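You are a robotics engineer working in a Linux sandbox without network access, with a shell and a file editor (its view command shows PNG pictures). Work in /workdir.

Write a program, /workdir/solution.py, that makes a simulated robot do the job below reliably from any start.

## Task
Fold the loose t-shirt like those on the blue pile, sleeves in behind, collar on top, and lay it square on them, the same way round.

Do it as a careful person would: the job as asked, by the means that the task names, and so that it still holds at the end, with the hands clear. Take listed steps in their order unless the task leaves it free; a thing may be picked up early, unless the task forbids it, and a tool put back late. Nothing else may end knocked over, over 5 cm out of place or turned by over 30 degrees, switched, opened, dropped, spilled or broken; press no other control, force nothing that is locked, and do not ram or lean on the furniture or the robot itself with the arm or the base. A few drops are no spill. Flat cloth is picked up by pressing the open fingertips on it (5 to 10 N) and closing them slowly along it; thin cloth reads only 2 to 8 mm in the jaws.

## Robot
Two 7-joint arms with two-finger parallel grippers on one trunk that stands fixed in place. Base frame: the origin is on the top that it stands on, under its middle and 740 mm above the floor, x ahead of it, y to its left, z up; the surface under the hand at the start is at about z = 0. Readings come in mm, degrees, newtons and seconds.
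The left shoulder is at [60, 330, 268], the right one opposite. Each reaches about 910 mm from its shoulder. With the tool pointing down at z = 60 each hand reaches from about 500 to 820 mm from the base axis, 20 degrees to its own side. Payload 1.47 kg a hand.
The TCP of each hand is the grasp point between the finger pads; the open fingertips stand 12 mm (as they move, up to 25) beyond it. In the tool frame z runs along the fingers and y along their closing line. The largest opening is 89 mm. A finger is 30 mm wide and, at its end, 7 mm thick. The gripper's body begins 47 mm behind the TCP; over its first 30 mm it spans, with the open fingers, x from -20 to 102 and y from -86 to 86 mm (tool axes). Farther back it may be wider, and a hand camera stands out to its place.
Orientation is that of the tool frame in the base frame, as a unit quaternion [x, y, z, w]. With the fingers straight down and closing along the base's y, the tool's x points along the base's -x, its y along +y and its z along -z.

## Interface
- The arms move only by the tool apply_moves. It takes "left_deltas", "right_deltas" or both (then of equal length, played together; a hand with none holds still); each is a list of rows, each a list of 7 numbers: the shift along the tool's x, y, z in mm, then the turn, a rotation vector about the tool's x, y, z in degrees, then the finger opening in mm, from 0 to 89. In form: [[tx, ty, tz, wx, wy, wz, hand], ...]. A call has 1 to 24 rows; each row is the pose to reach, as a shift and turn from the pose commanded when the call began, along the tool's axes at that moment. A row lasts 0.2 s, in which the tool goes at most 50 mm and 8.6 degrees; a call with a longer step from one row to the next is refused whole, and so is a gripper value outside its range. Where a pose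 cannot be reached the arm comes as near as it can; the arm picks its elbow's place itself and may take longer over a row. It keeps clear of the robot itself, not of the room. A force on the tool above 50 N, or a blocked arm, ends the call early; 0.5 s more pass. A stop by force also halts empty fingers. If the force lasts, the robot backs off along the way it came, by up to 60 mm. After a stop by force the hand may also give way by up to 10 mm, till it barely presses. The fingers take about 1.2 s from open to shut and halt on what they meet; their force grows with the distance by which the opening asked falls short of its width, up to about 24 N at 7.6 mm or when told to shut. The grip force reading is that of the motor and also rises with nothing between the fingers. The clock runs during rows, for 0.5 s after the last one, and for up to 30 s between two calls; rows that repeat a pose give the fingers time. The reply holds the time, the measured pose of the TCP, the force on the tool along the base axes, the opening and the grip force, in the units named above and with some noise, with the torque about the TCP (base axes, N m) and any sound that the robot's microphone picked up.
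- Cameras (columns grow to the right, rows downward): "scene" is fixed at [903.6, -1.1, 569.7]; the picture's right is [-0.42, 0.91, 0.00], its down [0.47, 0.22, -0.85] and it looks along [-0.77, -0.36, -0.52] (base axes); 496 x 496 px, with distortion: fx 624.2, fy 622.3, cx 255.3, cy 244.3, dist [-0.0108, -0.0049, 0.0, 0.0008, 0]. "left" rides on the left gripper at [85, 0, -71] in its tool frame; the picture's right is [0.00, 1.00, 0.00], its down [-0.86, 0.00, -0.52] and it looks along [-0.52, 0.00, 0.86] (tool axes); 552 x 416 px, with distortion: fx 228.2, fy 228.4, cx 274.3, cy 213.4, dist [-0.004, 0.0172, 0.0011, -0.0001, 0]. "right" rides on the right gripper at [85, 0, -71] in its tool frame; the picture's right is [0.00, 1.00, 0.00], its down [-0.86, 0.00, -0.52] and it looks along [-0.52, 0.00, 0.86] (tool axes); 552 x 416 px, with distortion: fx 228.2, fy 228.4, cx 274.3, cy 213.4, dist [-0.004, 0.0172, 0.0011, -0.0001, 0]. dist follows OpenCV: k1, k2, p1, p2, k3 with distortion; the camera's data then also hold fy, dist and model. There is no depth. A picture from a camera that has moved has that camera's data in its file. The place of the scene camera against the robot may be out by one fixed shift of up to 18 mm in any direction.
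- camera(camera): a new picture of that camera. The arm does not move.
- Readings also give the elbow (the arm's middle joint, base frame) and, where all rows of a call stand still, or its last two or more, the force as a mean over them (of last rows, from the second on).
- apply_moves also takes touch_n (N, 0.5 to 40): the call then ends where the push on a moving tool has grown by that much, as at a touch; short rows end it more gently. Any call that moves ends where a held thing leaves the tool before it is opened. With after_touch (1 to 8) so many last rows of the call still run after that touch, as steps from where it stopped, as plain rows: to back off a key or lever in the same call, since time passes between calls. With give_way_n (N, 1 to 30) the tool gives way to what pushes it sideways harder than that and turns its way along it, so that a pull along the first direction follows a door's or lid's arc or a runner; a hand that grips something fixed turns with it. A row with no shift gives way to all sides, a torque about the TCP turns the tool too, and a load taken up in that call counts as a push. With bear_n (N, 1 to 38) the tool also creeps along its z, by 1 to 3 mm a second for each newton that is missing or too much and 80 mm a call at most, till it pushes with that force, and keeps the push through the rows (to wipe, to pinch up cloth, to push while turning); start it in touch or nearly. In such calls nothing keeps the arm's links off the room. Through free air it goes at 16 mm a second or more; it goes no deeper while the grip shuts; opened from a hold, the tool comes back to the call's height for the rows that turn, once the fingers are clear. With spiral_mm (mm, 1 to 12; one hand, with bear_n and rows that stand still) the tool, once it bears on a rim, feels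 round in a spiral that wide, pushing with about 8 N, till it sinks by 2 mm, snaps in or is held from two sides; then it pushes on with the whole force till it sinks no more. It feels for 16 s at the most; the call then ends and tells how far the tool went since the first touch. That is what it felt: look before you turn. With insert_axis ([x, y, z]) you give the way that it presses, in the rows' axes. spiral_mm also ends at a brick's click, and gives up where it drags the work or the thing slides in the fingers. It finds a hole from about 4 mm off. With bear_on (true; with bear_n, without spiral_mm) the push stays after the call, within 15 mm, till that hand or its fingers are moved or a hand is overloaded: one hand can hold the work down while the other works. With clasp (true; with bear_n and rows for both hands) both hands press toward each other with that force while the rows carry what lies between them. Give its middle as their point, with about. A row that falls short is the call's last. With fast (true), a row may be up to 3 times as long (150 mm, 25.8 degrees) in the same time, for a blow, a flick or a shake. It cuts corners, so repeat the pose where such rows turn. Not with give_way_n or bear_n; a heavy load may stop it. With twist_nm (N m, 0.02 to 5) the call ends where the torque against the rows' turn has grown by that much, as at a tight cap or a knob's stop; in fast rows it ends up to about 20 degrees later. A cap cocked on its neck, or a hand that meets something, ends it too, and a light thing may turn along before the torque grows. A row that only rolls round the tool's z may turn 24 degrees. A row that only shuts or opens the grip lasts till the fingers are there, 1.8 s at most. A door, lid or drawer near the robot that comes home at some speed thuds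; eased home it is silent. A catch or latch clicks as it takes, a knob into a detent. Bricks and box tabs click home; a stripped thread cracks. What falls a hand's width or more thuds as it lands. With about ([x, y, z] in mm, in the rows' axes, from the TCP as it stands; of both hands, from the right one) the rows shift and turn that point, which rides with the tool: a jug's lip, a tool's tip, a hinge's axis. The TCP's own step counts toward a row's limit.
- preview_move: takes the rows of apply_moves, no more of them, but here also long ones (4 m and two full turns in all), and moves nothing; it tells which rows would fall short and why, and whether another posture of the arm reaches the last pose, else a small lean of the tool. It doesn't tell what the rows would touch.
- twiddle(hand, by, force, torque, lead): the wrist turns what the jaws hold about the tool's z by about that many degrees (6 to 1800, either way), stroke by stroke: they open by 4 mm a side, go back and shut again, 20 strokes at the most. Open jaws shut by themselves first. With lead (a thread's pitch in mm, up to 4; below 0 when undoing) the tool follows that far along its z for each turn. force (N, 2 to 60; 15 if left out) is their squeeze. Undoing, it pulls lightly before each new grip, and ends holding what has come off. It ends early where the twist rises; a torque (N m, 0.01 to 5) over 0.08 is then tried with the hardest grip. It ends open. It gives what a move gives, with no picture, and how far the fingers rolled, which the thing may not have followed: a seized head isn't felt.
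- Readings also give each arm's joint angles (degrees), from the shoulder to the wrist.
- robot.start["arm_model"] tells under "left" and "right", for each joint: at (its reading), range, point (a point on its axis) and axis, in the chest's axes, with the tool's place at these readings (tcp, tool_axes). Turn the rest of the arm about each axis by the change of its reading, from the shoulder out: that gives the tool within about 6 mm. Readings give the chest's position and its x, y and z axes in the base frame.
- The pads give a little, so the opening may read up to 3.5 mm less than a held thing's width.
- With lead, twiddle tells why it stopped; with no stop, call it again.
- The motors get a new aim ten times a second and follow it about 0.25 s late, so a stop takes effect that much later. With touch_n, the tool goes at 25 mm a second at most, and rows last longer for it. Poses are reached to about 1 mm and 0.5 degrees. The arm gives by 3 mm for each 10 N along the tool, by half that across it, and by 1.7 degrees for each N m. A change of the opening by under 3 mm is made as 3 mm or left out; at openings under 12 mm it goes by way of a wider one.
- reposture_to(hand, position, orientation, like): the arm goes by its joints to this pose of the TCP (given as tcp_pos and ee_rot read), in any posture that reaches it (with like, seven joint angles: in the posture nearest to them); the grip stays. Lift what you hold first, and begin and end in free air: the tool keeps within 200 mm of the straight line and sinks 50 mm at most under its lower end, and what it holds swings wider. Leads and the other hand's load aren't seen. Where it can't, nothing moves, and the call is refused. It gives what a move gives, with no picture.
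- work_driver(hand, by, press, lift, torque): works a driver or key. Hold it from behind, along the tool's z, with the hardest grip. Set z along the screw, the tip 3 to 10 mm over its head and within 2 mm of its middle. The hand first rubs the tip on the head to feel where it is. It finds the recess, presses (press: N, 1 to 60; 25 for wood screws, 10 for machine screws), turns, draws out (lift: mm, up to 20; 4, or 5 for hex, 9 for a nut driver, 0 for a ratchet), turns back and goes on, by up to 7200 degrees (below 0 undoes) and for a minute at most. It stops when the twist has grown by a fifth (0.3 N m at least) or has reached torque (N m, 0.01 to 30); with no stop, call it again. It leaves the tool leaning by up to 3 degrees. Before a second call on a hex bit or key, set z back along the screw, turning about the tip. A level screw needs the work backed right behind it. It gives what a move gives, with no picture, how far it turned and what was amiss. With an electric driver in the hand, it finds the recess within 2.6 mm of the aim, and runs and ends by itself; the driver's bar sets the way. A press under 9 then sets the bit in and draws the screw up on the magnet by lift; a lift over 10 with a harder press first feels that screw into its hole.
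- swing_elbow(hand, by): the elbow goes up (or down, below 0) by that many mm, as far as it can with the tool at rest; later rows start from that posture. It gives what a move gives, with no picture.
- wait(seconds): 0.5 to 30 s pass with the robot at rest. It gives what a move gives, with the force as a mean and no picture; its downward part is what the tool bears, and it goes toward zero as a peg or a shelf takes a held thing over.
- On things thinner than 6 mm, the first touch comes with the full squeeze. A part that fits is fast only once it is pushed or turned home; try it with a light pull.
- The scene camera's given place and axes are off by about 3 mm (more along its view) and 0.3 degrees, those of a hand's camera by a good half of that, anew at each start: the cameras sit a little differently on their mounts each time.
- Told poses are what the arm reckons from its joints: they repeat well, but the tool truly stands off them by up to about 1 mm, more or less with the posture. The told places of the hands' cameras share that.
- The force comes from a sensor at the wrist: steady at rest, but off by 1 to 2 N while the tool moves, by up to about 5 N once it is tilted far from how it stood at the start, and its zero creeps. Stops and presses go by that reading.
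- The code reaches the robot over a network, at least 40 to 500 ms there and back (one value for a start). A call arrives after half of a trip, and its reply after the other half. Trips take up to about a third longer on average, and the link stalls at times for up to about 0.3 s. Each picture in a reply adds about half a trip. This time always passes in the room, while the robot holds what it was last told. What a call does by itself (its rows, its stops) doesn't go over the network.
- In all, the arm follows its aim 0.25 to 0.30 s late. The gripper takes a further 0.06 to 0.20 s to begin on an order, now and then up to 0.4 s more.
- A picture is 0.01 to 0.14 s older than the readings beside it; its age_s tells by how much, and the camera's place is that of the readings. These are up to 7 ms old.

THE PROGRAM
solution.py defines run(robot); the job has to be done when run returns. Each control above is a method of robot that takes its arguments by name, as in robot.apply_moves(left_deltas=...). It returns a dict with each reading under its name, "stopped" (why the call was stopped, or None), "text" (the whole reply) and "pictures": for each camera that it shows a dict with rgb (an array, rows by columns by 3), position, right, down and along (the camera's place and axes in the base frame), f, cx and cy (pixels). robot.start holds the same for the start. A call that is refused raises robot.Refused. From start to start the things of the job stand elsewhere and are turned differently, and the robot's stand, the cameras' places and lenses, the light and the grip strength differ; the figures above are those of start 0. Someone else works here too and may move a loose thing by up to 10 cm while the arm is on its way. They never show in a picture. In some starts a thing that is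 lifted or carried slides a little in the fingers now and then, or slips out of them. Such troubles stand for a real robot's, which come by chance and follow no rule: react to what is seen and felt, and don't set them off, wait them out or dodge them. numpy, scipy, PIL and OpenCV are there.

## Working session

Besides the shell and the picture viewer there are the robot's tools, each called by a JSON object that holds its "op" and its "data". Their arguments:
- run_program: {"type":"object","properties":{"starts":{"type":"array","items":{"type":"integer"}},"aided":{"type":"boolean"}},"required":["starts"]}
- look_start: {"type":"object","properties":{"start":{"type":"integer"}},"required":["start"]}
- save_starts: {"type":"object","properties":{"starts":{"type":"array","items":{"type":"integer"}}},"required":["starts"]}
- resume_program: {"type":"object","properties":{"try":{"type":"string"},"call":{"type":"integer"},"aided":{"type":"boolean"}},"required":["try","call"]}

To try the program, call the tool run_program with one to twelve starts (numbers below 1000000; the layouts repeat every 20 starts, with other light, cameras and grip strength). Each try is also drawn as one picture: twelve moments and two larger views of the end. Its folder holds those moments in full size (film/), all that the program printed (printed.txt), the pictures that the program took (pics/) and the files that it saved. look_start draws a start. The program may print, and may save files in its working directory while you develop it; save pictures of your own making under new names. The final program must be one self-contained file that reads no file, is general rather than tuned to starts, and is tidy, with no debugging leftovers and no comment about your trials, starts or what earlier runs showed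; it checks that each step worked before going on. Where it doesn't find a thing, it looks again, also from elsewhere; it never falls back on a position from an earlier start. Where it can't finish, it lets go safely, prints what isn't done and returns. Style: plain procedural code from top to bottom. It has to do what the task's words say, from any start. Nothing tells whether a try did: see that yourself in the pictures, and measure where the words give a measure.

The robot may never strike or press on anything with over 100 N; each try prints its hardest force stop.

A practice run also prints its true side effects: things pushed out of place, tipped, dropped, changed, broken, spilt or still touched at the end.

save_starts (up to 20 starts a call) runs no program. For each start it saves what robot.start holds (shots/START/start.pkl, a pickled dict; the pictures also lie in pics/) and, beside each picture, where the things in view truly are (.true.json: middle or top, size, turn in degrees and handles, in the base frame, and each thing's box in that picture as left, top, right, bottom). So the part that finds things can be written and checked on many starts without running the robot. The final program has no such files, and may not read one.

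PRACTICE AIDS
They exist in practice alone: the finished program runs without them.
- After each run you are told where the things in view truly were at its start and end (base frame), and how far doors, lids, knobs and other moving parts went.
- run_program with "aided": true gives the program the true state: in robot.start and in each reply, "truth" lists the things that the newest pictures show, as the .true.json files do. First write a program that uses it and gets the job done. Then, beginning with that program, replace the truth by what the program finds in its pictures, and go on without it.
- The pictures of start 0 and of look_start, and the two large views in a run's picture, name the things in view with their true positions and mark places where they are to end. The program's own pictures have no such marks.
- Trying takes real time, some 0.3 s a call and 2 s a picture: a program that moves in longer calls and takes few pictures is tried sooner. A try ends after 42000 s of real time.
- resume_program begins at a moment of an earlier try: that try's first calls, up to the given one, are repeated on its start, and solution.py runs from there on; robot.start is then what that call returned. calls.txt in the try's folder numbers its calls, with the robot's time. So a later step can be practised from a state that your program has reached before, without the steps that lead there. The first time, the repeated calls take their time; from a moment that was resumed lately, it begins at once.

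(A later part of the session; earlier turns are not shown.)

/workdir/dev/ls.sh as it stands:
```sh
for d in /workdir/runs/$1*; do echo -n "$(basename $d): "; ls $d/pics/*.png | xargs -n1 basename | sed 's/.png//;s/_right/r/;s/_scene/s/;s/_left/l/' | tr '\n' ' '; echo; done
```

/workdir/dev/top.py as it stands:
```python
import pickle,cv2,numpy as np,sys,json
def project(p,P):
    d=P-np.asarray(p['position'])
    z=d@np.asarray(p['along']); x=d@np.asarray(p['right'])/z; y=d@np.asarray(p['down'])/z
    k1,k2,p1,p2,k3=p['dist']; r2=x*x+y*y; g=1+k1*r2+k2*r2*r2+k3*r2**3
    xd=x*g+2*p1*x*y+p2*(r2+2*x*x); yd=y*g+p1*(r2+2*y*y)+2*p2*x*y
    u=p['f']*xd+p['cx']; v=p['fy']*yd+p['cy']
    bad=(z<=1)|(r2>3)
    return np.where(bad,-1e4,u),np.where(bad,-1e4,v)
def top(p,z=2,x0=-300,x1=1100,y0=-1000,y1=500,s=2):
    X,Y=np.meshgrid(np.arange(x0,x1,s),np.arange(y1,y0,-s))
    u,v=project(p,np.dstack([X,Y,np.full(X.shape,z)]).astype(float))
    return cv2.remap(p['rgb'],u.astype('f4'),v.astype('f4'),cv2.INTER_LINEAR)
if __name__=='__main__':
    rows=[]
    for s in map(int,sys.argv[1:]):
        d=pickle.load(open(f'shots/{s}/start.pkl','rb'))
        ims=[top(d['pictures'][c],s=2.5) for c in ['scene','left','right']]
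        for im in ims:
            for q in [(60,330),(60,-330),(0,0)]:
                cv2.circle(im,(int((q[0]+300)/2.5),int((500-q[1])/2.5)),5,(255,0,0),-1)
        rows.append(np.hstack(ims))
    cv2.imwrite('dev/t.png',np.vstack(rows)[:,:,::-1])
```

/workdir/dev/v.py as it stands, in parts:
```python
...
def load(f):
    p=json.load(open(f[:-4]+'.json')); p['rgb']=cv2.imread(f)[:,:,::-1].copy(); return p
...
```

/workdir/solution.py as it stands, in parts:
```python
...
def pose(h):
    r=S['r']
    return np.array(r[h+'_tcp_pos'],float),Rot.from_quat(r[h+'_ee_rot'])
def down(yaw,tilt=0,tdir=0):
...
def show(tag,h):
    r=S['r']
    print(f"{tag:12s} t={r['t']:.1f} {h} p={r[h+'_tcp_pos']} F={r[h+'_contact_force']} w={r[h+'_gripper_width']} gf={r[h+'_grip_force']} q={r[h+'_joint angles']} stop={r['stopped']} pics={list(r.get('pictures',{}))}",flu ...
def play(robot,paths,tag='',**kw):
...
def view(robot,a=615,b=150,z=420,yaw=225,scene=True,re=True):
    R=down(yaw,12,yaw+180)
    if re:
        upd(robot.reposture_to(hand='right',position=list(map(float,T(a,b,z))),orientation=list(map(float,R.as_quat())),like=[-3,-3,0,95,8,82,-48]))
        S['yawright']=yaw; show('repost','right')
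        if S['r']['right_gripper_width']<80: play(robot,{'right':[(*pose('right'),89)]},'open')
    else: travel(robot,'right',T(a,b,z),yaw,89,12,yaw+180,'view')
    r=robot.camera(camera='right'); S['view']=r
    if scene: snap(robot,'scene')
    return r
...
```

{"op": "resume_program", "data": {"try": "004_start4", "call": 30, "aided": true}}

```text
start 4: the program ran to its end; ended at 94 s after 26 calls; force stops 0; side effects: none; picture: runs/007_start4/film.png
truly, at the start (base frame, mm): blue t-shirt middle [484.0, -372.0, 2.0], its own corners (two of the hem, then the upper outer ends) [[477.0, -657.0, 2.0], [211.0, -456.0, 2.0], [352.0, -128.0, 3.0], [754.0, -433.0, 3.0]], the middle of its top edge [606.0, -210.0, 2.0], 100% lying open; folded blue t-shirt middle [204.0, -79.0, 31.0], turned 145.0 degrees; folded blue t-shirt middle [195.0, -89.0, 10.0], turned 143.0 degrees
truly, at the end (base frame, mm): blue t-shirt middle [484.0, -404.0, 9.0], its own corners (two of the hem, then the upper outer ends) [[380.0, -590.0, 25.0], [310.0, -540.0, 17.0], [567.0, -300.0, 12.0], [496.0, -268.0, 9.0]], the middle of its top edge [572.0, -229.0, 2.0], 46% lying open; folded blue t-shirt middle [204.0, -79.0, 31.0], turned 145.0 degrees; folded blue t-shirt middle [195.0, -89.0, 10.0], turned 143.0 degrees
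        t=66.3 right p=[460.2, -566.3, 28.0] F=[0.6, -0.1, 7.1] w=4.8 gf=6.5 q=[-18.5, 19.5, -11.9, 129.8, 8.4, 31.3, -125.4] stop=None pics=[]
fold         t=68.7 right p=[386.0, -545.4, 31.3] F=[0.0, 0.2, 1.6] w=4.3 gf=5.9 q=[7.7, 26.7, -40.5, 168.1, -10.8, -49.2, -66.8] stop=None pics=[]
release      t=74.1 right p=[342.0, -514.5, 112.6] F=[-0.1, -0.1, -0.1] w=44.4 gf=0.2 q=[-37.2, -14.9, 4.1, 153.4, 1.7, 41.2, -87.5] stop=None pics=[]
view         t=76.6 right p=[541.8, -328.1, 420.4] F=[0.0, -0.1, -0.3] w=88.8 gf=0.1 q=[-25.4, -4.2, 20.0, 92.1, 10.5, 84.4, -50.6] stop=None pics=[]
[{'name': 'blue t-shirt', 'centre': [475.0, -374.0, 8.0], 'corners': [[668.0, -296.0, 12.0], [579.0, -182.0, 2.0], [242.0, -409.0, 2.0], [370.0, -586.0, 3.0]], 'top_z': 37.0, 'own_corners': [[330.0, -534.0, 25.0], [242.0, -409.0, 2.0], [586.0, -297.0, 11.0], [526.0, -248.0, 9.0]], 'lies_open': 0.52, 'neck': [609.0, -230.0, 2.0]}] 187.1110816001892
travel       t=79.3 right p=[315.0, -427.0, 76.0] F=[0.1, 0.0, 0.1] w=31.7 gf=0.2 q=[-36.7, -23.4, 18.6, 167.2, 12.8, 35.6, -46.3] stop=None pics=[]
lower        t=80.4 right p=[315.5, -426.9, 35.7] F=[0.0, -0.4, 0.0] w=31.7 gf=0.1 q=[-37.9, -12.6, 20.0, 168.3, 10.8, 24.3, -45.2] stop=None pics=[]
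touch        t=81.7 right p=[315.7, -428.5, 27.9] F=[-0.2, 0.2, 1.8] w=31.7 gf=0.1 q=[-38.5, -10.2, 20.0, 168.2, 9.9, 22.0, -44.6] stop=stopped in row 4 (right hand): the force on the tool changed by as much as was asked; the commanded pose now lies on the row's line, as far along as the tool got pics=[]
pinch        t=84.7 right p=[320.0, -441.5, 27.3] F=[-0.3, 2.4, 8.0] w=4.3 gf=15.8 q=[-40.1, -8.7, 19.1, 167.3, 7.9, 20.4, -44.9] stop=None pics=[]
fold         t=87.0 right p=[353.5, -495.8, 30.5] F=[-0.3, 0.4, 1.1] w=4.3 gf=15.2 q=[-44.0, 27.3, 12.9, 118.7, -1.8, 74.5, -82.0] stop=None pics=[]
release      t=91.5 right p=[396.4, -527.9, 114.4] F=[-0.1, -0.2, -0.2] w=44.4 gf=0.1 q=[-43.8, -4.8, 13.4, 142.7, 1.4, 42.2, -84.2] stop=None pics=[]
view         t=93.9 right p=[540.6, -327.8, 419.7] F=[-0.4, -0.1, -0.1] w=88.8 gf=0.1 q=[-34.0, -5.1, 27.8, 92.8, 11.8, 84.1, -51.9] stop=None pics=[]
[{'name': 'blue t-shirt', 'centre': [484.0, -404.0, 9.0], 'corners': [[429.0, -632.0, 2.0], [646.0, -278.0, 12.0], [501.0, -197.0, 11.0], [310.0, -540.0, 17.0]], 'top_z': 36.0, 'own_corners': [[380.0, -590.0, 25.0], [310.0, -540.0, 17.0], [567.0, -300.0, 12.0], [496.0, -268.0, 9.0]], 'lies_open': 0.46, 'neck': [572.0, -229.0, 2.0]}] 308.4141592979431
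```

```bash
cd /workdir; sh dev/ls.sh 006; sh dev/ls.sh 007; python3 dev/w.py 006:zR5 zR-1 S-1 007:zR-5 zR-1 S-1
```

```text
006_start18: 000l 000r 000s 002r 007r 010r 012r 013s 017r 018s 023r 026r 028r 029s 033r 034s 
007_start4: 037s 042r 045r 047r 048s 052r 053s 057r 060r 063r 064s 068r 069s 
```

View /workdir/dev/v.png

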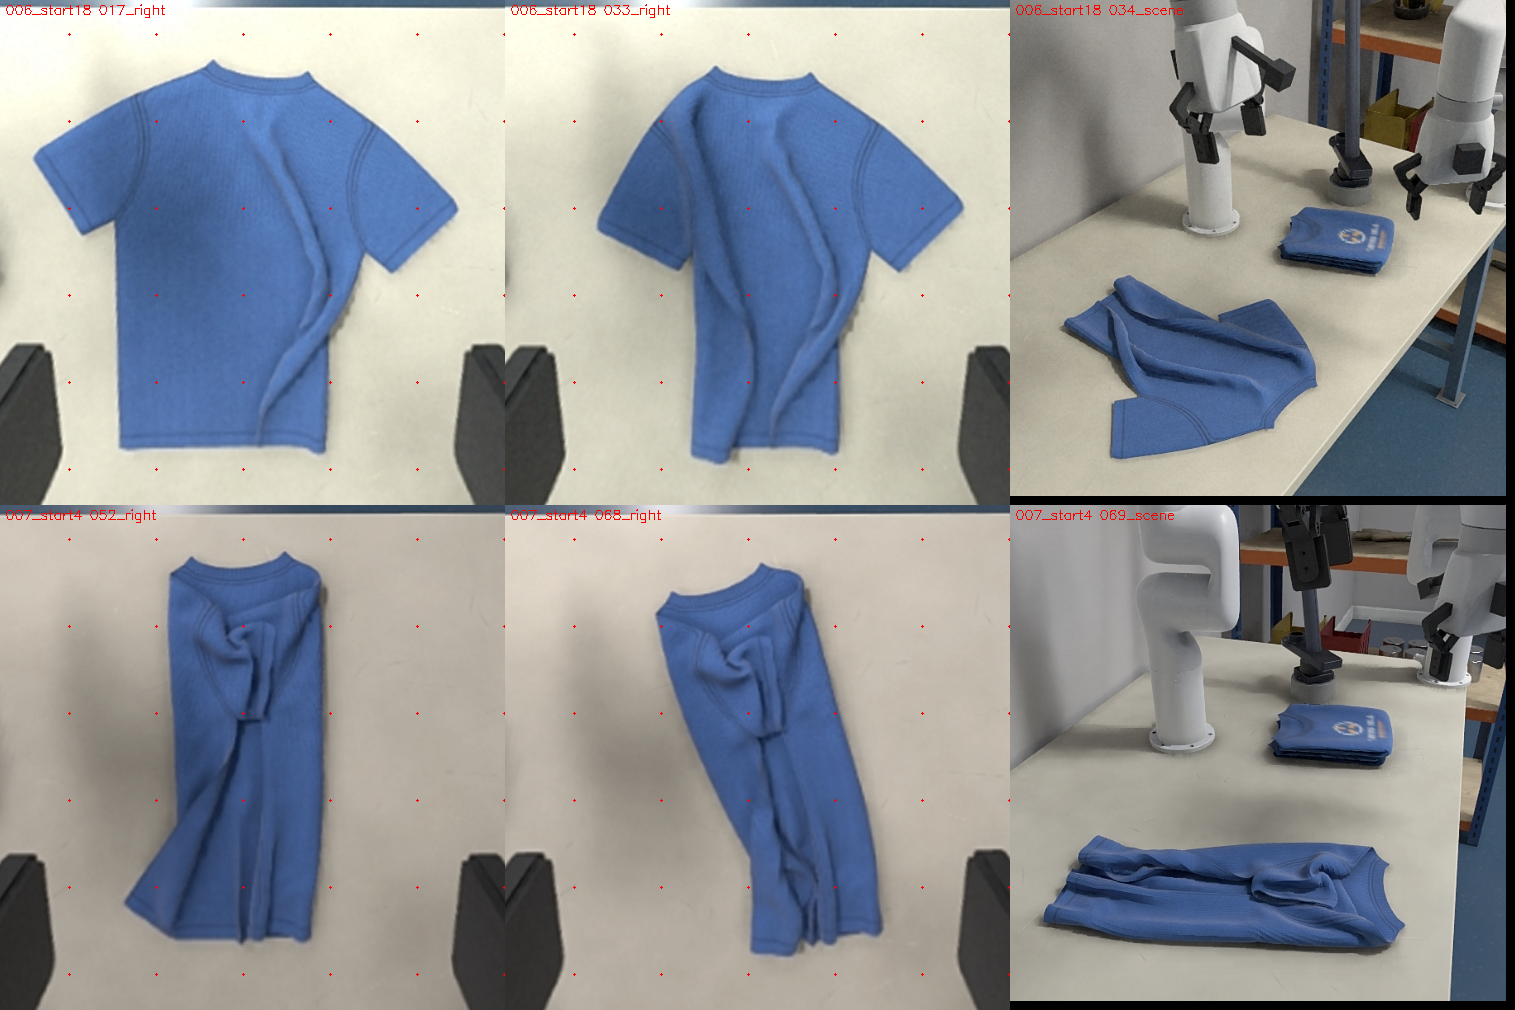

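```bash
cd /workdir; cat > dev/core.py <<'E'
import cv2
import numpy as np
from scipy.optimize import least_squares
from scipy.spatial import cKDTree
from scipy.spatial.transform import Rotation

UP = np.array([0.0, 0.0, 1.0])
UPRIGHT = np.zeros(3)
FINGERTIP = 25.0        # the shut fingertips stand this far beyond the TCP
SHOULDER = np.array([60.0, -330.0, 0.0])


class Trouble(Exception):
    """The job cannot go on."""


def unit(vector):
    return vector / np.linalg.norm(vector)


def flat(point):
    return np.array([point[0], point[1], 0.0])


def heading(vector):
    return np.degrees(np.arctan2(vector[1], vector[0]))


def direction(angle):
    return np.array([np.cos(np.radians(angle)), np.sin(np.radians(angle)), 0.0])


# ---------------------------------------------------------------- moving

def tool_rotation(yaw, lean):
    down = Rotation.from_euler("z", yaw, degrees=True) * Rotation.from_quat([0, 1, 0, 0])
    return Rotation.from_rotvec(np.cross(lean, UP), degrees=True) * down


def tip_now(job, hand="right"):
    reply = job["reply"]
    return np.array(reply[hand + "_tcp_pos"]) + Rotation.from_quat(reply[hand + "_ee_rot"]).apply([0, 0, FINGERTIP])


def stance_now(job, hand="right"):
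    rotation = Rotation.from_quat(job["reply"][hand + "_ee_rot"])
    fingers = rotation.apply([0, 0, 1])
    lean = flat(fingers) * np.degrees(np.arccos(np.clip(-fingers[2], -1, 1))) / max(np.hypot(*fingers[:2]), 1e-9)
    level = Rotation.from_rotvec(np.cross(lean, UP), degrees=True).inv() * rotation
    return (heading(level.apply([-1, 0, 0])) + 20) % 360 - 20, lean


def jaw_yaw(normal, near):
    yaw = heading(normal) + 90
    return yaw + 180 * np.round((near - yaw) / 180)


def move(robot, job, stops, hand="right", pace=46.0, tag="", **options):
    tip, (yaw, lean) = tip_now(job, hand), stance_now(job, hand)
    poses = []
    for next_tip, next_yaw, next_lean, opening in stops:
        turn = np.hypot(next_yaw - yaw, np.linalg.norm(next_lean - lean))
        count = int(max(1, np.ceil(np.linalg.norm(next_tip - tip) / pace), np.ceil(turn / 7.8)))
        for part in np.arange(1, count + 1) / count:
            rotation = tool_rotation(yaw + part * (next_yaw - yaw), lean + part * (next_lean - lean))
            poses.append((tip + part * (next_tip - tip) - rotation.apply([0, 0, FINGERTIP]), rotation, opening))
        tip, yaw, lean = next_tip, next_yaw, next_lean
    for first in range(0, len(poses), 24):
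        origin = np.array(job["reply"][hand + "_tcp_pos"])
        back = Rotation.from_quat(job["reply"][hand + "_ee_rot"]).inv()
        rows = [[*back.apply(place - origin), *(back * rotation).as_rotvec(degrees=True), opening]
                for place, rotation, opening in poses[first:first + 24]]
        job["reply"] = robot.apply_moves(**{hand + "_deltas": np.array(rows).tolist()}, **options)
        trace(job, hand, tag)  #DEV
        if job["reply"]["stopped"]:
            break
    return job["reply"]["stopped"]


# ---------------------------------------------------------------- seeing

def take_picture(robot, camera):
    return robot.camera(camera=camera)["pictures"][camera]


def colours_at(picture, points):
    offset = points - picture["position"]
    depth = np.maximum(offset @ picture["along"], 1e-3)
    x, y = offset @ picture["right"] / depth, offset @ picture["down"] / depth
    r2 = np.minimum(x * x + y * y, 4.0)
    k1, k2, p1, p2, k3 = picture.get("dist", np.zeros(5))
    radial = 1 + r2 * (k1 + r2 * (k2 + r2 * k3))
    column = picture["cx"] + picture["f"] * (x * radial + 2 * p1 * x * y + p2 * (r2 + 2 * x * x))
    row = picture["cy"] + picture.get("fy", picture["f"]) * (y * radial + p1 * (r2 + 2 * y * y) + 2 * p2 * x * y)
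    column, row = (np.where(r2 < 4.0, value, -9).astype(np.float32) for value in (column, row))
    return cv2.remap(picture["rgb"].astype(np.float32), column, row, cv2.INTER_LINEAR)


def ground_grid(centre, half, z, step=1.0):
    x, y = np.meshgrid(np.arange(-half, half, step), np.arange(-half, half, step))
    return np.dstack([centre[0] + x, centre[1] + y, np.full(x.shape, float(z))])


def is_cloth(colours):
    red, blue = colours[..., 0], colours[..., 2]
    return (blue - red) / (blue + red + 20) > 0.19


def cloth_patches(job, picture, centre, z, half=520):
    grid = ground_grid(centre, half, z)
    normal, limit = job["table_edge"]
    mask = is_cloth(colours_at(picture, grid)) & (grid @ normal < limit - 4)
    mask = cv2.morphologyEx(mask.astype(np.uint8), cv2.MORPH_OPEN, np.ones((4, 4), np.uint8))
    contours = cv2.findContours(mask, cv2.RETR_EXTERNAL, cv2.CHAIN_APPROX_NONE)[0]
    return [flat(grid[0, 0]) + np.c_[c[:, 0] - 0.5, np.zeros(len(c))] for c in contours if cv2.contourArea(c) > 12000]


def area(outline):
    return cv2.contourArea(outline[:, :2].astype(np.float32))


def centroid(outline):
    moments = cv2.moments(outline[:, :2].astype(np.float32))
    return np.array([moments["m10"], moments["m01"], 0.0]) / moments["m00"]


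def to_frame(frame, points):
    origin, across, along = frame
    return np.stack([(points - origin) @ across, (points - origin) @ along], axis=-1)


def from_frame(frame, point, z=0.0):
    origin, across, along = frame
    return origin + point[0] * across + point[1] * along + z * UP


def make_frame(origin, angle):
    return flat(origin), direction(angle - 90), direction(angle)


def measure_open_shirt(outline):
    middle, tree = centroid(outline), cKDTree(outline)

    def mirror_error(angle):
        across = direction(angle - 90)
        mirrored = outline[::8] - 2 * np.outer((outline[::8] - middle) @ across, across)
        return np.minimum(tree.query(mirrored)[0], 20).mean()

    angle = min(np.arange(0, 180, 0.5), key=mirror_error)
    local = to_frame(make_frame(middle, angle), outline)
    if local[np.abs(local[:, 0]).argmax(), 1] < 0:
        angle, local = angle + 180, -local
    hem = np.median(local[(np.abs(local[:, 0]) < 100) & (local[:, 1] < 0), 1])
    frame = make_frame(middle + hem * direction(angle), angle)
    local = to_frame(frame, outline)
    length = local[:, 1].max()
    half = np.median(np.abs(local[(local[:, 1] > 0.1 * length) & (local[:, 1] < 0.4 * length), 0]))
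    return {"frame": frame, "outline": outline, "length": length, "half": half, "asymmetry": mirror_error(angle)}


def track(shirt, outline, unchanged):
    local = to_frame(shirt["frame"], shirt["outline"])
    local = local[unchanged(local[:, 0], local[:, 1])][::5]
    tree = cKDTree(outline[:, :2])

    def misfit(pose):
        origin, across, along = make_frame(pose, pose[2])
        return tree.query((origin + np.outer(local[:, 0], across) + np.outer(local[:, 1], along))[:, :2])[0]

    origin, _, along = shirt["frame"]
    middle = to_frame(shirt["frame"], centroid(shirt["outline"]))
    guesses = [[*origin[:2], heading(along)]]
    for angle in heading(along) + np.arange(-40, 41, 10):
        guesses.append([*(centroid(outline) - from_frame(make_frame(UPRIGHT, angle), middle))[:2], angle])
    fits = [least_squares(misfit, guess, loss="cauchy", f_scale=3.0, x_scale=[1, 1, 0.25], max_nfev=40) for guess in guesses]
    best = min(fits, key=lambda fit: fit.cost)
    shirt["frame"], shirt["outline"] = make_frame(best.x, best.x[2]), outline
    return np.median(misfit(best.x))


def look_down(robot, job, spot, yaw=225.0):
    ahead = direction(yaw)
    move(robot, job, [(flat(spot) - 100 * ahead + 395 * UP, yaw, -12 * ahead, 89)], tag="look")
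    return take_picture(robot, "right")


def look_at_shirt(robot, job, unchanged, z=4.0):
    shirt = job["shirt"]
    middle = centroid(shirt["outline"])
    picture = look_down(robot, job, job["view_spot"])
    patches = cloth_patches(job, picture, middle, z)
    outline = min(patches, key=lambda patch: np.linalg.norm(centroid(patch) - middle))
    error = track(shirt, outline, unchanged)
    take_picture(robot, "scene")  #DEV
    describe(shirt, error)  #DEV


def edge_offset(picture, edge, normal, z):
    along = np.cross(UP, normal)
    steps = np.arange(-30.0, 30.0, 0.5)
    points = flat(edge) + z * UP + steps[None, :, None] * normal + np.arange(-8, 9, 2)[:, None, None] * along
    cloth = is_cloth(colours_at(picture, points))
    return np.median(cloth.sum(axis=1)) * 0.5 - 30


# ---------------------------------------------------------------- handling cloth

def pinch(robot, job, edge, normal, yaw, bite, thickness=4.0, overlap=1.0):
    centre = flat(edge) - normal * (overlap + bite / 2)
    move(robot, job, [(centre + (thickness + 45) * UP, yaw, UPRIGHT, bite)], tag="hover")
    offset = edge_offset(take_picture(robot, "right"), edge, normal, thickness / 2)
    print("  edge offset", offset)
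    centre = centre + normal * np.clip(offset, -8, 8)
    move(robot, job, [(centre + (thickness + 5) * UP, yaw, UPRIGHT, bite)], pace=25, tag="lower")
    move(robot, job, [(centre - 6 * UP, yaw, UPRIGHT, bite)], pace=5, touch_n=4, tag="touch")
    tip = tip_now(job)
    openings = np.linspace(bite, 0, int(bite / 5) + 1)
    stops = [(tip - normal * (bite - max(opening, 4)) / 2, yaw, UPRIGHT, opening) for opening in openings]
    move(robot, job, stops + stops[-1:], bear_n=7, tag="pinch")
    take_picture(robot, "right")  #DEV


def swing(robot, job, goal, yaw, lean, height, step=16.0):
    start, start_yaw = tip_now(job), stance_now(job)[0]
    count = int(max(8, np.linalg.norm(goal - start) / step))
    stops = []
    for part in np.arange(1, count + 1) / count:
        eased = (part + (1 - np.cos(np.pi * part)) / 2) / 2
        place = start + eased * (goal - start) + height * np.sin(np.pi * part) * UP
        stops.append((place, start_yaw + part * (yaw - start_yaw), part * lean, 0))
    move(robot, job, stops, tag="swing")
    take_picture(robot, "right"); take_picture(robot, "scene")  #DEV


def let_go_and_smooth(robot, job, way, floor, bite):
    tip, (yaw, lean) = tip_now(job), stance_now(job)
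    slope = np.radians(np.linalg.norm(lean))
    opening = 44.0
    half = opening / 2
    opened = tip + half * (np.sin(slope) * UP - np.cos(slope) * way)
    back = 10 * way
    low = flat(tip) - (half - 6) * way + (floor + 3) * UP
    end = low + (opening - 6 + 0.8 * bite) * way
    move(robot, job, [((tip + opened) / 2, yaw, lean, half), (opened, yaw, lean, opening),
                      (low + 4 * UP, yaw, UPRIGHT, opening), (low, yaw, back, opening), (end, yaw, back, opening),
                      (end + 12 * UP, yaw, back, opening)], pace=14, tag="release")


def fold_edge(robot, job, edge, normal, goal, way, floor, lean, rise=0.35, bite=32.0, near=225.0, thickness=4.0):
    yaw = jaw_yaw(normal, near)
    pinch(robot, job, edge, normal, yaw, bite, thickness)
    target = flat(goal) - way * (bite - 2) + (floor + 5) * UP
    span = np.linalg.norm(flat(target - tip_now(job)))
    swing(robot, job, target, jaw_yaw(way, yaw), -lean * way, max(30.0, rise * span))
    let_go_and_smooth(robot, job, way, floor, bite)
    tip, (yaw, lean) = tip_now(job), stance_now(job)
    move(robot, job, [(tip + 60 * UP, yaw, lean, 44)], tag="up")


def side_view(shirt, side):
    origin, across, along = shirt["frame"]
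    frame = (origin, side * across, along)
    return frame, to_frame(frame, shirt["outline"])


def fold_sleeve(robot, job, side, crease, floor):
    shirt = job["shirt"]
    frame, local = side_view(shirt, side)
    sleeve = local[(local[:, 0] > shirt["half"] + 15) & (local[:, 1] > 0.4 * shirt["length"])]
    upper, lower = sleeve[(sleeve @ [1, 0.15]).argmax()], sleeve[(sleeve @ [0.3, -1]).argmax()]
    cuff = unit(upper - lower)
    grip = lower + job["grip_at"] * (upper - lower)
    print("  cuff", lower, upper)
    normal = cuff[1] * frame[1] - cuff[0] * frame[2]
    way = unit(-frame[1] - 0.4 * frame[2])
    goal = from_frame(frame, [2 * crease - grip[0], grip[1] + job["goal_up"]])
    fold_edge(robot, job, from_frame(frame, grip), normal, goal, way, floor, 35)


def fold_hem_corner(robot, job, side, crease):
    shirt = job["shirt"]
    frame, local = side_view(shirt, side)
    low = local[local[:, 1] < 0.45 * shirt["length"]]
    corner = low[low[:, 0].argmax()]
    print("  corner", corner)
    if corner[0] < crease + 22:
        return
    seam = low[(low[:, 1] > corner[1] + 5) & (low[:, 0] > crease + 5)]
    along = unit(seam[np.linalg.norm(seam - corner, axis=1).argmax()] - corner)
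    for inset in range(30, 100, 5):
        edge = from_frame(frame, corner + inset * along)
        if np.linalg.norm(edge - SHOULDER) > 225:
            break
    normal = along[1] * frame[1] - along[0] * frame[2]
    goal = from_frame(frame, [2 * crease - shirt["half"], inset])
    fold_edge(robot, job, edge, normal, goal, -frame[1], 9.0, 22)
E
cat > dev/devlib.py <<'E'
import time, pickle
AA=np.array([1,-1,0])/2**.5; BB=np.array([1,1,0])/2**.5
def T(a,b,z=0): return a*AA+b*BB+z*UP
np.set_printoptions(precision=1,suppress=True,linewidth=200)
def trace(job,h,tag):
    r=job['reply'];job['calls']=job.get('calls',0)+1
    p=tip_now(job,h);e=np.array(r[h+'_elbow'])
    print(f"{tag:8s} t={r['t']:.1f} {h[0]} ab=({p@AA:.0f},{p@BB:.0f},{p[2]:.1f}) Fz={r[h+'_contact_force'][2]} w={r[h+'_gripper_width']} gf={r[h+'_grip_force']} q={[round(x) for x in r[h+'_joint angles']]} eb={e@BB:.0f} {(r['stopped'] or '')[:110] if tag!='touch' else bool(r['stopped'])}",flush=True)
def describe(shirt,err):
    o,u,v=shirt['frame'];L=to_frame(shirt['frame'],shirt['outline'])
    prof=[]
    for y in range(15,440,50):
        s=L[np.abs(L[:,1]-y)<1.5,0]
        if len(s): prof.append(f"{y}:{s.min():.0f}/{s.max():.0f}")
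    print(f"## o=({o@AA:.0f},{o@BB:.0f}) hd={heading(v):.1f} fit={err:.1f} v={L[:,1].min():.0f}..{L[:,1].max():.0f} ",' '.join(prof),flush=True)
def truth(r,name='blue t-shirt'):
    return [t for t in r['truth'] if t['name']==name]
def save(job,name):
    pickle.dump({k:v for k,v in job.items() if k!='reply'},open(f'state_{name}.pkl','wb')); print('SAVED',name,'t',job['reply']['t'])
E
cat > dev/e6.py <<'E'
def run(robot):
    t0=time.time()
    job={'reply':robot.start,'table_edge':(BB,327.),'view_spot':T(615,55),'grip_at':0.35,'goal_up':14}
    move(robot,job,[(np.array([430.,330,330]),0,UPRIGHT,89)],hand='left',tag='park')
    job['reply']=robot.reposture_to(hand='right',position=T(615,150,420).tolist(),orientation=tool_rotation(225,12*BB).as_quat().tolist(),like=[-3,-3,0,95,8,82,-48])
    move(robot,job,[(T(215,130,300),150,-20*direction(150),89)],tag='pile')
    r=robot.camera(camera='right');take_picture(robot,'left')
    pile=max(truth(r,'folded blue t-shirt'),key=lambda t:t['centre'][2])
    job['pile']=pile
    pic=look_down(robot,job,job['view_spot'])
    shirt=job['shirt']=measure_open_shirt(max(cloth_patches(job,pic,job['view_spot'],3),key=area))
    print({k:v for k,v in shirt.items() if k!='outline'});describe(shirt,0)
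    job['view_spot']=T(from_frame(shirt['frame'],[0,80])@AA,from_frame(shirt['frame'],[0,225])@BB)
    c=97
    fold_sleeve(robot,job,1,c,9)
    look_at_shirt(robot,job,lambda u,v:u<60)
    fold_hem_corner(robot,job,1,c-3)
    look_at_shirt(robot,job,lambda u,v:(u<60)|(v>250))
    fold_sleeve(robot,job,-1,c,14)
    look_at_shirt(robot,job,lambda u,v:u>-60)
    fold_hem_corner(robot,job,-1,c-3)
    look_at_shirt(robot,job,lambda u,v:(u>-60)|(v>250))
    save(job,'strip')
    o,u,v=shirt['frame']
    L=to_frame(shirt['frame'],shirt['outline']); low=L[np.abs(L[:,1]-25)<3]
    mid=(low[:,0].min()+low[:,0].max())/2; hem=L[(np.abs(L[:,0]-mid)<12)&(L[:,1]<100),1].mean()
    fold_edge(robot,job,from_frame(shirt['frame'],[mid,hem]),-v,from_frame(shirt['frame'],[0,405]),v,13,30,rise=0.3,near=135,thickness=5)
    look_at_shirt(robot,job,lambda u,v:v>260,z=10)
    save(job,'half')
    print(time.time()-t0)
E
cat dev/core.py dev/devlib.py dev/e6.py > solution.py; python3 - <<'E'
import sys;sys.path.insert(0,'/workdir/dev')
exec(open('/workdir/solution.py').read())
from v import load
def L(f):
    p=load(f);return {k:(np.array(v) if isinstance(v,list) else v) for k,v in p.items()}
job={'table_edge':(BB,327.)}
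t=time.time()
sh=measure_open_shirt(max(cloth_patches(job,L('runs/004_start4/pics/002_right.png'),T(615,55),3),key=area));print({k:v for k,v in sh.items() if k!='outline'},time.time()-t)
for f,un in (('004_start4/pics/018',lambda u,v:u<60),('004_start4/pics/035',lambda u,v:u>-60),('007_start4/pics/052',lambda u,v:(u<60)|(v>250)),('007_start4/pics/068',lambda u,v:(u>-60)|(v>250))):
    t=time.time();describe(sh,track(sh,max(cloth_patches(job,L(f'runs/{f}_right.png'),T(615,55),3),key=area),un));print(time.time()-t)
E
```

```text
{'frame': (array([ 345.9, -556.8,    0. ]), array([ 0.8, -0.6,  0. ]), array([0.6, 0.8, 0. ])), 'length': np.float64(447.99466934924317), 'half': np.float64(164.33718185784392), 'asymmetry': np.float64(0.5358204987496088)} 0.29325008392333984
## o=(642,-148) hd=53.5 fit=1.1 v=-0..445  15:-163/104 65:-164/126 115:-165/88 165:-166/80 215:-166/78 265:-215/77 315:-245/79 365:-221/82 415:-120/84
0.32512831687927246
## o=(641,-147) hd=51.8 fit=1.4 v=2..444  15:-110/103 65:-139/126 115:-103/87 165:-88/78 215:-88/79 265:-88/79 315:-90/81 365:-91/82 415:-89/82
0.2594430446624756
## o=(616,-159) hd=46.7 fit=0.7 v=-2..443  15:-111/60 65:-139/68 115:-103/74 165:-88/78 215:-89/79 265:-89/81 315:-91/82 365:-92/83 415:-88/82
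0.25273823738098145
## o=(699,-164) hd=61.6 fit=0.8 v=-2..442  15:-87/58 65:-78/69 115:-64/76 165:-73/79 215:-81/79 265:-87/80 315:-91/81 365:-92/82 415:-89/82
0.25132036209106445
```

```bash
cd /workdir; sed -i 's/    c=97/    c=102/' dev/e6.py; cat dev/core.py dev/devlib.py dev/e6.py > solution.py
```

```text
(no output)
```

{"op": "run_program", "data": {"starts": [4,13], "aided": true}}

```text
start 4: the program ran to its end; ended at 113 s after 66 calls; force stops 0; side effects: none; picture: runs/008_start4/film.png
truly, at the start (base frame, mm): blue t-shirt middle [484.0, -372.0, 2.0], its own corners (two of the hem, then the upper outer ends) [[477.0, -657.0, 2.0], [211.0, -456.0, 2.0], [352.0, -128.0, 3.0], [754.0, -433.0, 3.0]], the middle of its top edge [606.0, -210.0, 2.0], 100% lying open; folded blue t-shirt middle [204.0, -79.0, 31.0], turned 145.0 degrees; folded blue t-shirt middle [195.0, -89.0, 10.0], turned 143.0 degrees
truly, at the end (base frame, mm): blue t-shirt middle [563.0, -268.0, 14.0], its own corners (two of the hem, then the upper outer ends) [[580.0, -292.0, 14.0], [565.0, -204.0, 59.0], [636.0, -279.0, 13.0], [541.0, -239.0, 16.0]], the middle of its top edge [634.0, -161.0, 2.0], 27% lying open
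b=-141 
swing    t=56.4 r ab=(592,151,15.6) Fz=0.1 w=5.3 gf=3.9 q=[-23, 35, 14, 105, 19, 66, -52] eb=-100 
release  t=60.3 r ab=(637,138,28.9) Fz=-0.3 w=43.9 gf=0.1 q=[-2, 17, 2, 129, -18, 30, -16] eb=-98 
up       t=61.3 r ab=(636,139,88.5) Fz=-0.6 w=43.9 gf=0.0 q=[-3, 9, 3, 127, -14, 39, -19] eb=-122 
look     t=63.3 r ab=(627,174,394.7) Fz=-0.5 w=88.8 gf=0.1 q=[-5, 0, 2, 88, 9, 84, -49] eb=-156 
## o=(641,-149) hd=52.1 fit=0.8 v=-10..446  15:-115/98 65:-132/97 115:-97/94 165:-95/91 215:-89/88 265:-86/83 315:-83/80 365:-80/77 415:-75/73
  corner [144.3  47.4]
hover    t=66.5 r ab=(521,-103,49.2) Fz=-0.1 w=31.9 gf=0.1 q=[-22, -25, -4, 170, -2, 35, -36] eb=-223 
  edge offset 5.0
lower    t=67.7 r ab=(519,-100,9.2) Fz=0.4 w=31.9 gf=0.1 q=[-22, -15, -3, 171, -2, 23, -35] eb=-204 
touch    t=68.9 r ab=(519,-100,6.0) Fz=2.3 w=31.9 gf=0.5 q=[-22, -14, -3, 172, -2, 22, -35] eb=-201 True
pinch    t=75.9 r ab=(531,-107,5.0) Fz=7.5 w=4.8 gf=3.9 q=[-23, -12, -5, 169, -3, 22, -37] eb=-197 
swing    t=79.1 r ab=(573,-128,11.9) Fz=1.2 w=4.8 gf=2.9 q=[-21, 9, -13, 141, 4, 52, -89] eb=-163 
release  t=82.5 r ab=(619,-122,23.4) Fz=-0.4 w=43.7 gf=0.0 q=[-23, -5, -11, 163, -8, 12, -79] eb=-192 
up       t=84.4 r ab=(621,-122,83.6) Fz=-0.4 w=43.7 gf=0.1 q=[-24, -18, -11, 160, -9, 28, -79] eb=-216 
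look     t=87.2 r ab=(626,174,395.5) Fz=0.1 w=88.8 gf=0.0 q=[-7, 0, 4, 88, 9, 84, -49] eb=-156 
## o=(665,-148) hd=56.6 fit=1.2 v=-8..444  15:-87/100 65:-90/98 115:-94/95 165:-95/90 215:-92/87 265:-89/81 315:-86/80 365:-80/79 415:-73/76
SAVED strip t 87.2
hover    t=90.5 r ab=(665,-126,48.7) Fz=-0.2 w=31.7 gf=0.1 q=[-26, 2, -10, 144, 0, 34, -2] eb=-179 
  edge offset 0.5
lower    t=91.6 r ab=(666,-126,10.4) Fz=0.1 w=31.7 gf=0.1 q=[-26, 8, -9, 144, 3, 27, -4] eb=-168 
touch    t=93.0 r ab=(666,-126,3.1) Fz=1.5 w=31.7 gf=0.2 q=[-26, 10, -9, 145, 3, 26, -4] eb=-166 True
pinch    t=100.1 r ab=(665,-112,2.8) Fz=5.7 w=7.7 gf=4.8 q=[-25, 10, -9, 144, 4, 26, -3] eb=-163 
swing    t=105.2 r ab=(589,220,14.9) Fz=1.1 w=4.1 gf=25.7 q=[12, 43, 6, 88, -23, 75, 62] eb=11 
release  t=108.8 r ab=(578,267,28.0) Fz=0.1 w=43.9 gf=0.0 q=[-7, 26, 17, 117, 1, 32, 41] eb=-72 
up       t=109.9 r ab=(578,266,87.8) Fz=0.0 w=43.9 gf=0.2 q=[-8, 19, 18, 116, 3, 40, 40] eb=-92 
look     t=112.7 r ab=(628,174,394.8) Fz=-0.2 w=88.8 gf=0.0 q=[-20, 0, 16, 88, 9, 84, -49] eb=-156 
## o=(615,-106) hd=50.6 fit=4.1 v=214..439  215:-78/-48 265:-88/97 315:-97/99 365:-81/82 415:-80/76
SAVED half t 112.7
1055.247303724289

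start 13: the program ran to its end; ended at 91 s after 55 calls; force stops 0; side effects: none; picture: runs/008_start13/film.png
truly, at the start (base frame, mm): blue t-shirt middle [441.0, -434.0, 2.0], its own corners (two of the hem, then the upper outer ends) [[358.0, -707.0, 2.0], [156.0, -441.0, 2.0], [380.0, -164.0, 3.0], [685.0, -565.0, 3.0]], the middle of its top edge [603.0, -311.0, 2.0], 100% lying open; folded blue t-shirt middle [175.0, -93.0, 31.0], turned 134.0 degrees; folded blue t-shirt middle [161.0, -94.0, 10.0], turned 131.0 degrees
truly, at the end (base frame, mm): blue t-shirt middle [550.0, -354.0, 13.0], its own corners (two of the hem, then the upper outer ends) [[605.0, -335.0, 35.0], [575.0, -325.0, 34.0], [610.0, -370.0, 9.0], [573.0, -294.0, 6.0]], the middle of its top edge [654.0, -285.0, 2.0], 30% lying open
er [99.8  3.3]
look     t=36.6 r ab=(599,104,395.1) Fz=-0.1 w=88.7 gf=0.0 q=[-21, -13, 10, 102, 12, 85, -56] eb=-190 
## o=(589,-219) hd=36.8 fit=0.4 v=-6..442  15:-162/99 65:-162/97 115:-162/95 165:-163/94 215:-163/94 265:-215/94 315:-248/97 365:-212/101 415:-112/96
  cuff [199.6 245.7] [255.9 329. ]
hover    t=39.8 r ab=(425,92,48.6) Fz=0.1 w=32.0 gf=0.0 q=[-10, -13, 28, 158, 11, 34, -62] eb=-183 
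  edge offset 4.0
lower    t=41.0 r ab=(424,90,9.4) Fz=0.1 w=32.0 gf=0.0 q=[-11, -4, 30, 160, 6, 23, -57] eb=-157 
touch    t=42.5 r ab=(423,91,2.8) Fz=2.5 w=32.0 gf=0.1 q=[-12, -3, 30, 160, 4, 22, -56] eb=-151 True
pinch    t=49.5 r ab=(435,96,2.6) Fz=6.7 w=4.4 gf=6.6 q=[-13, 0, 29, 158, -1, 23, -55] eb=-146 
swing    t=52.6 r ab=(620,78,15.6) Fz=0.0 w=4.4 gf=6.9 q=[-29, 28, 8, 115, 28, 62, -55] eb=-132 
release  t=56.6 r ab=(660,55,28.4) Fz=0.2 w=43.5 gf=0.0 q=[-6, 12, -3, 135, -17, 29, -10] eb=-122 
up       t=58.4 r ab=(661,55,88.4) Fz=0.0 w=43.5 gf=0.1 q=[-7, 5, -2, 133, -14, 39, -13] eb=-146 
look     t=60.5 r ab=(598,103,394.4) Fz=-0.1 w=88.7 gf=0.0 q=[-2, -13, -5, 102, 8, 84, -53] eb=-206 
## o=(591,-219) hd=37.1 fit=1.0 v=-10..439  15:-102/97 65:-100/96 115:-98/95 165:-95/95 215:-94/95 265:-91/95 315:-88/98 365:-85/101 415:-81/96
  corner [102.1   8.3]
look     t=62.0 r ab=(599,105,394.7) Fz=-0.2 w=88.7 gf=0.1 q=[-2, -13, -5, 101, 8, 84, -53] eb=-204 
## o=(591,-219) hd=37.1 fit=0.5 v=-10..440  15:-102/97 65:-100/96 115:-97/95 165:-95/95 215:-94/95 265:-91/95 315:-88/97 365:-86/100 415:-81/95
SAVED strip t 62.0
hover    t=66.7 r ab=(591,-198,50.7) Fz=0.0 w=32.3 gf=0.0 q=[-35, -13, -12, 160, -5, 34, 10] eb=-205 
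  edge offset 7.0
lower    t=68.0 r ab=(591,-206,10.5) Fz=-0.1 w=32.3 gf=0.1 q=[-34, -4, -14, 160, -3, 24, 7] eb=-198 
touch    t=69.4 r ab=(592,-205,2.7) Fz=1.2 w=32.3 gf=0.0 q=[-34, -2, -14, 160, -2, 22, 7] eb=-196 True
pinch    t=76.5 r ab=(595,-191,2.2) Fz=7.6 w=6.1 gf=8.8 q=[-33, -2, -13, 160, -1, 22, 8] eb=-194 
swing    t=81.7 r ab=(641,152,15.8) Fz=-0.3 w=4.8 gf=5.7 q=[-3, 42, 11, 88, -22, 78, 70] eb=-25 
release  t=86.3 r ab=(647,199,27.7) Fz=0.0 w=43.5 gf=0.1 q=[-21, 24, 21, 121, -5, 29, 55] eb=-107 
up       t=87.3 r ab=(647,198,87.7) Fz=-0.1 w=43.5 gf=0.1 q=[-23, 17, 23, 120, -1, 37, 53] eb=-122 
look     t=90.6 r ab=(598,103,394.3) Fz=-0.2 w=88.7 gf=0.0 q=[-30, -14, 18, 102, 15, 85, -58] eb=-182 
## o=(561,-155) hd=30.8 fit=1.2 v=205..439  215:-91/102 265:-97/104 315:-88/98 365:-87/102 415:-84/98
SAVED half t 90.6
847.5652027130127
```

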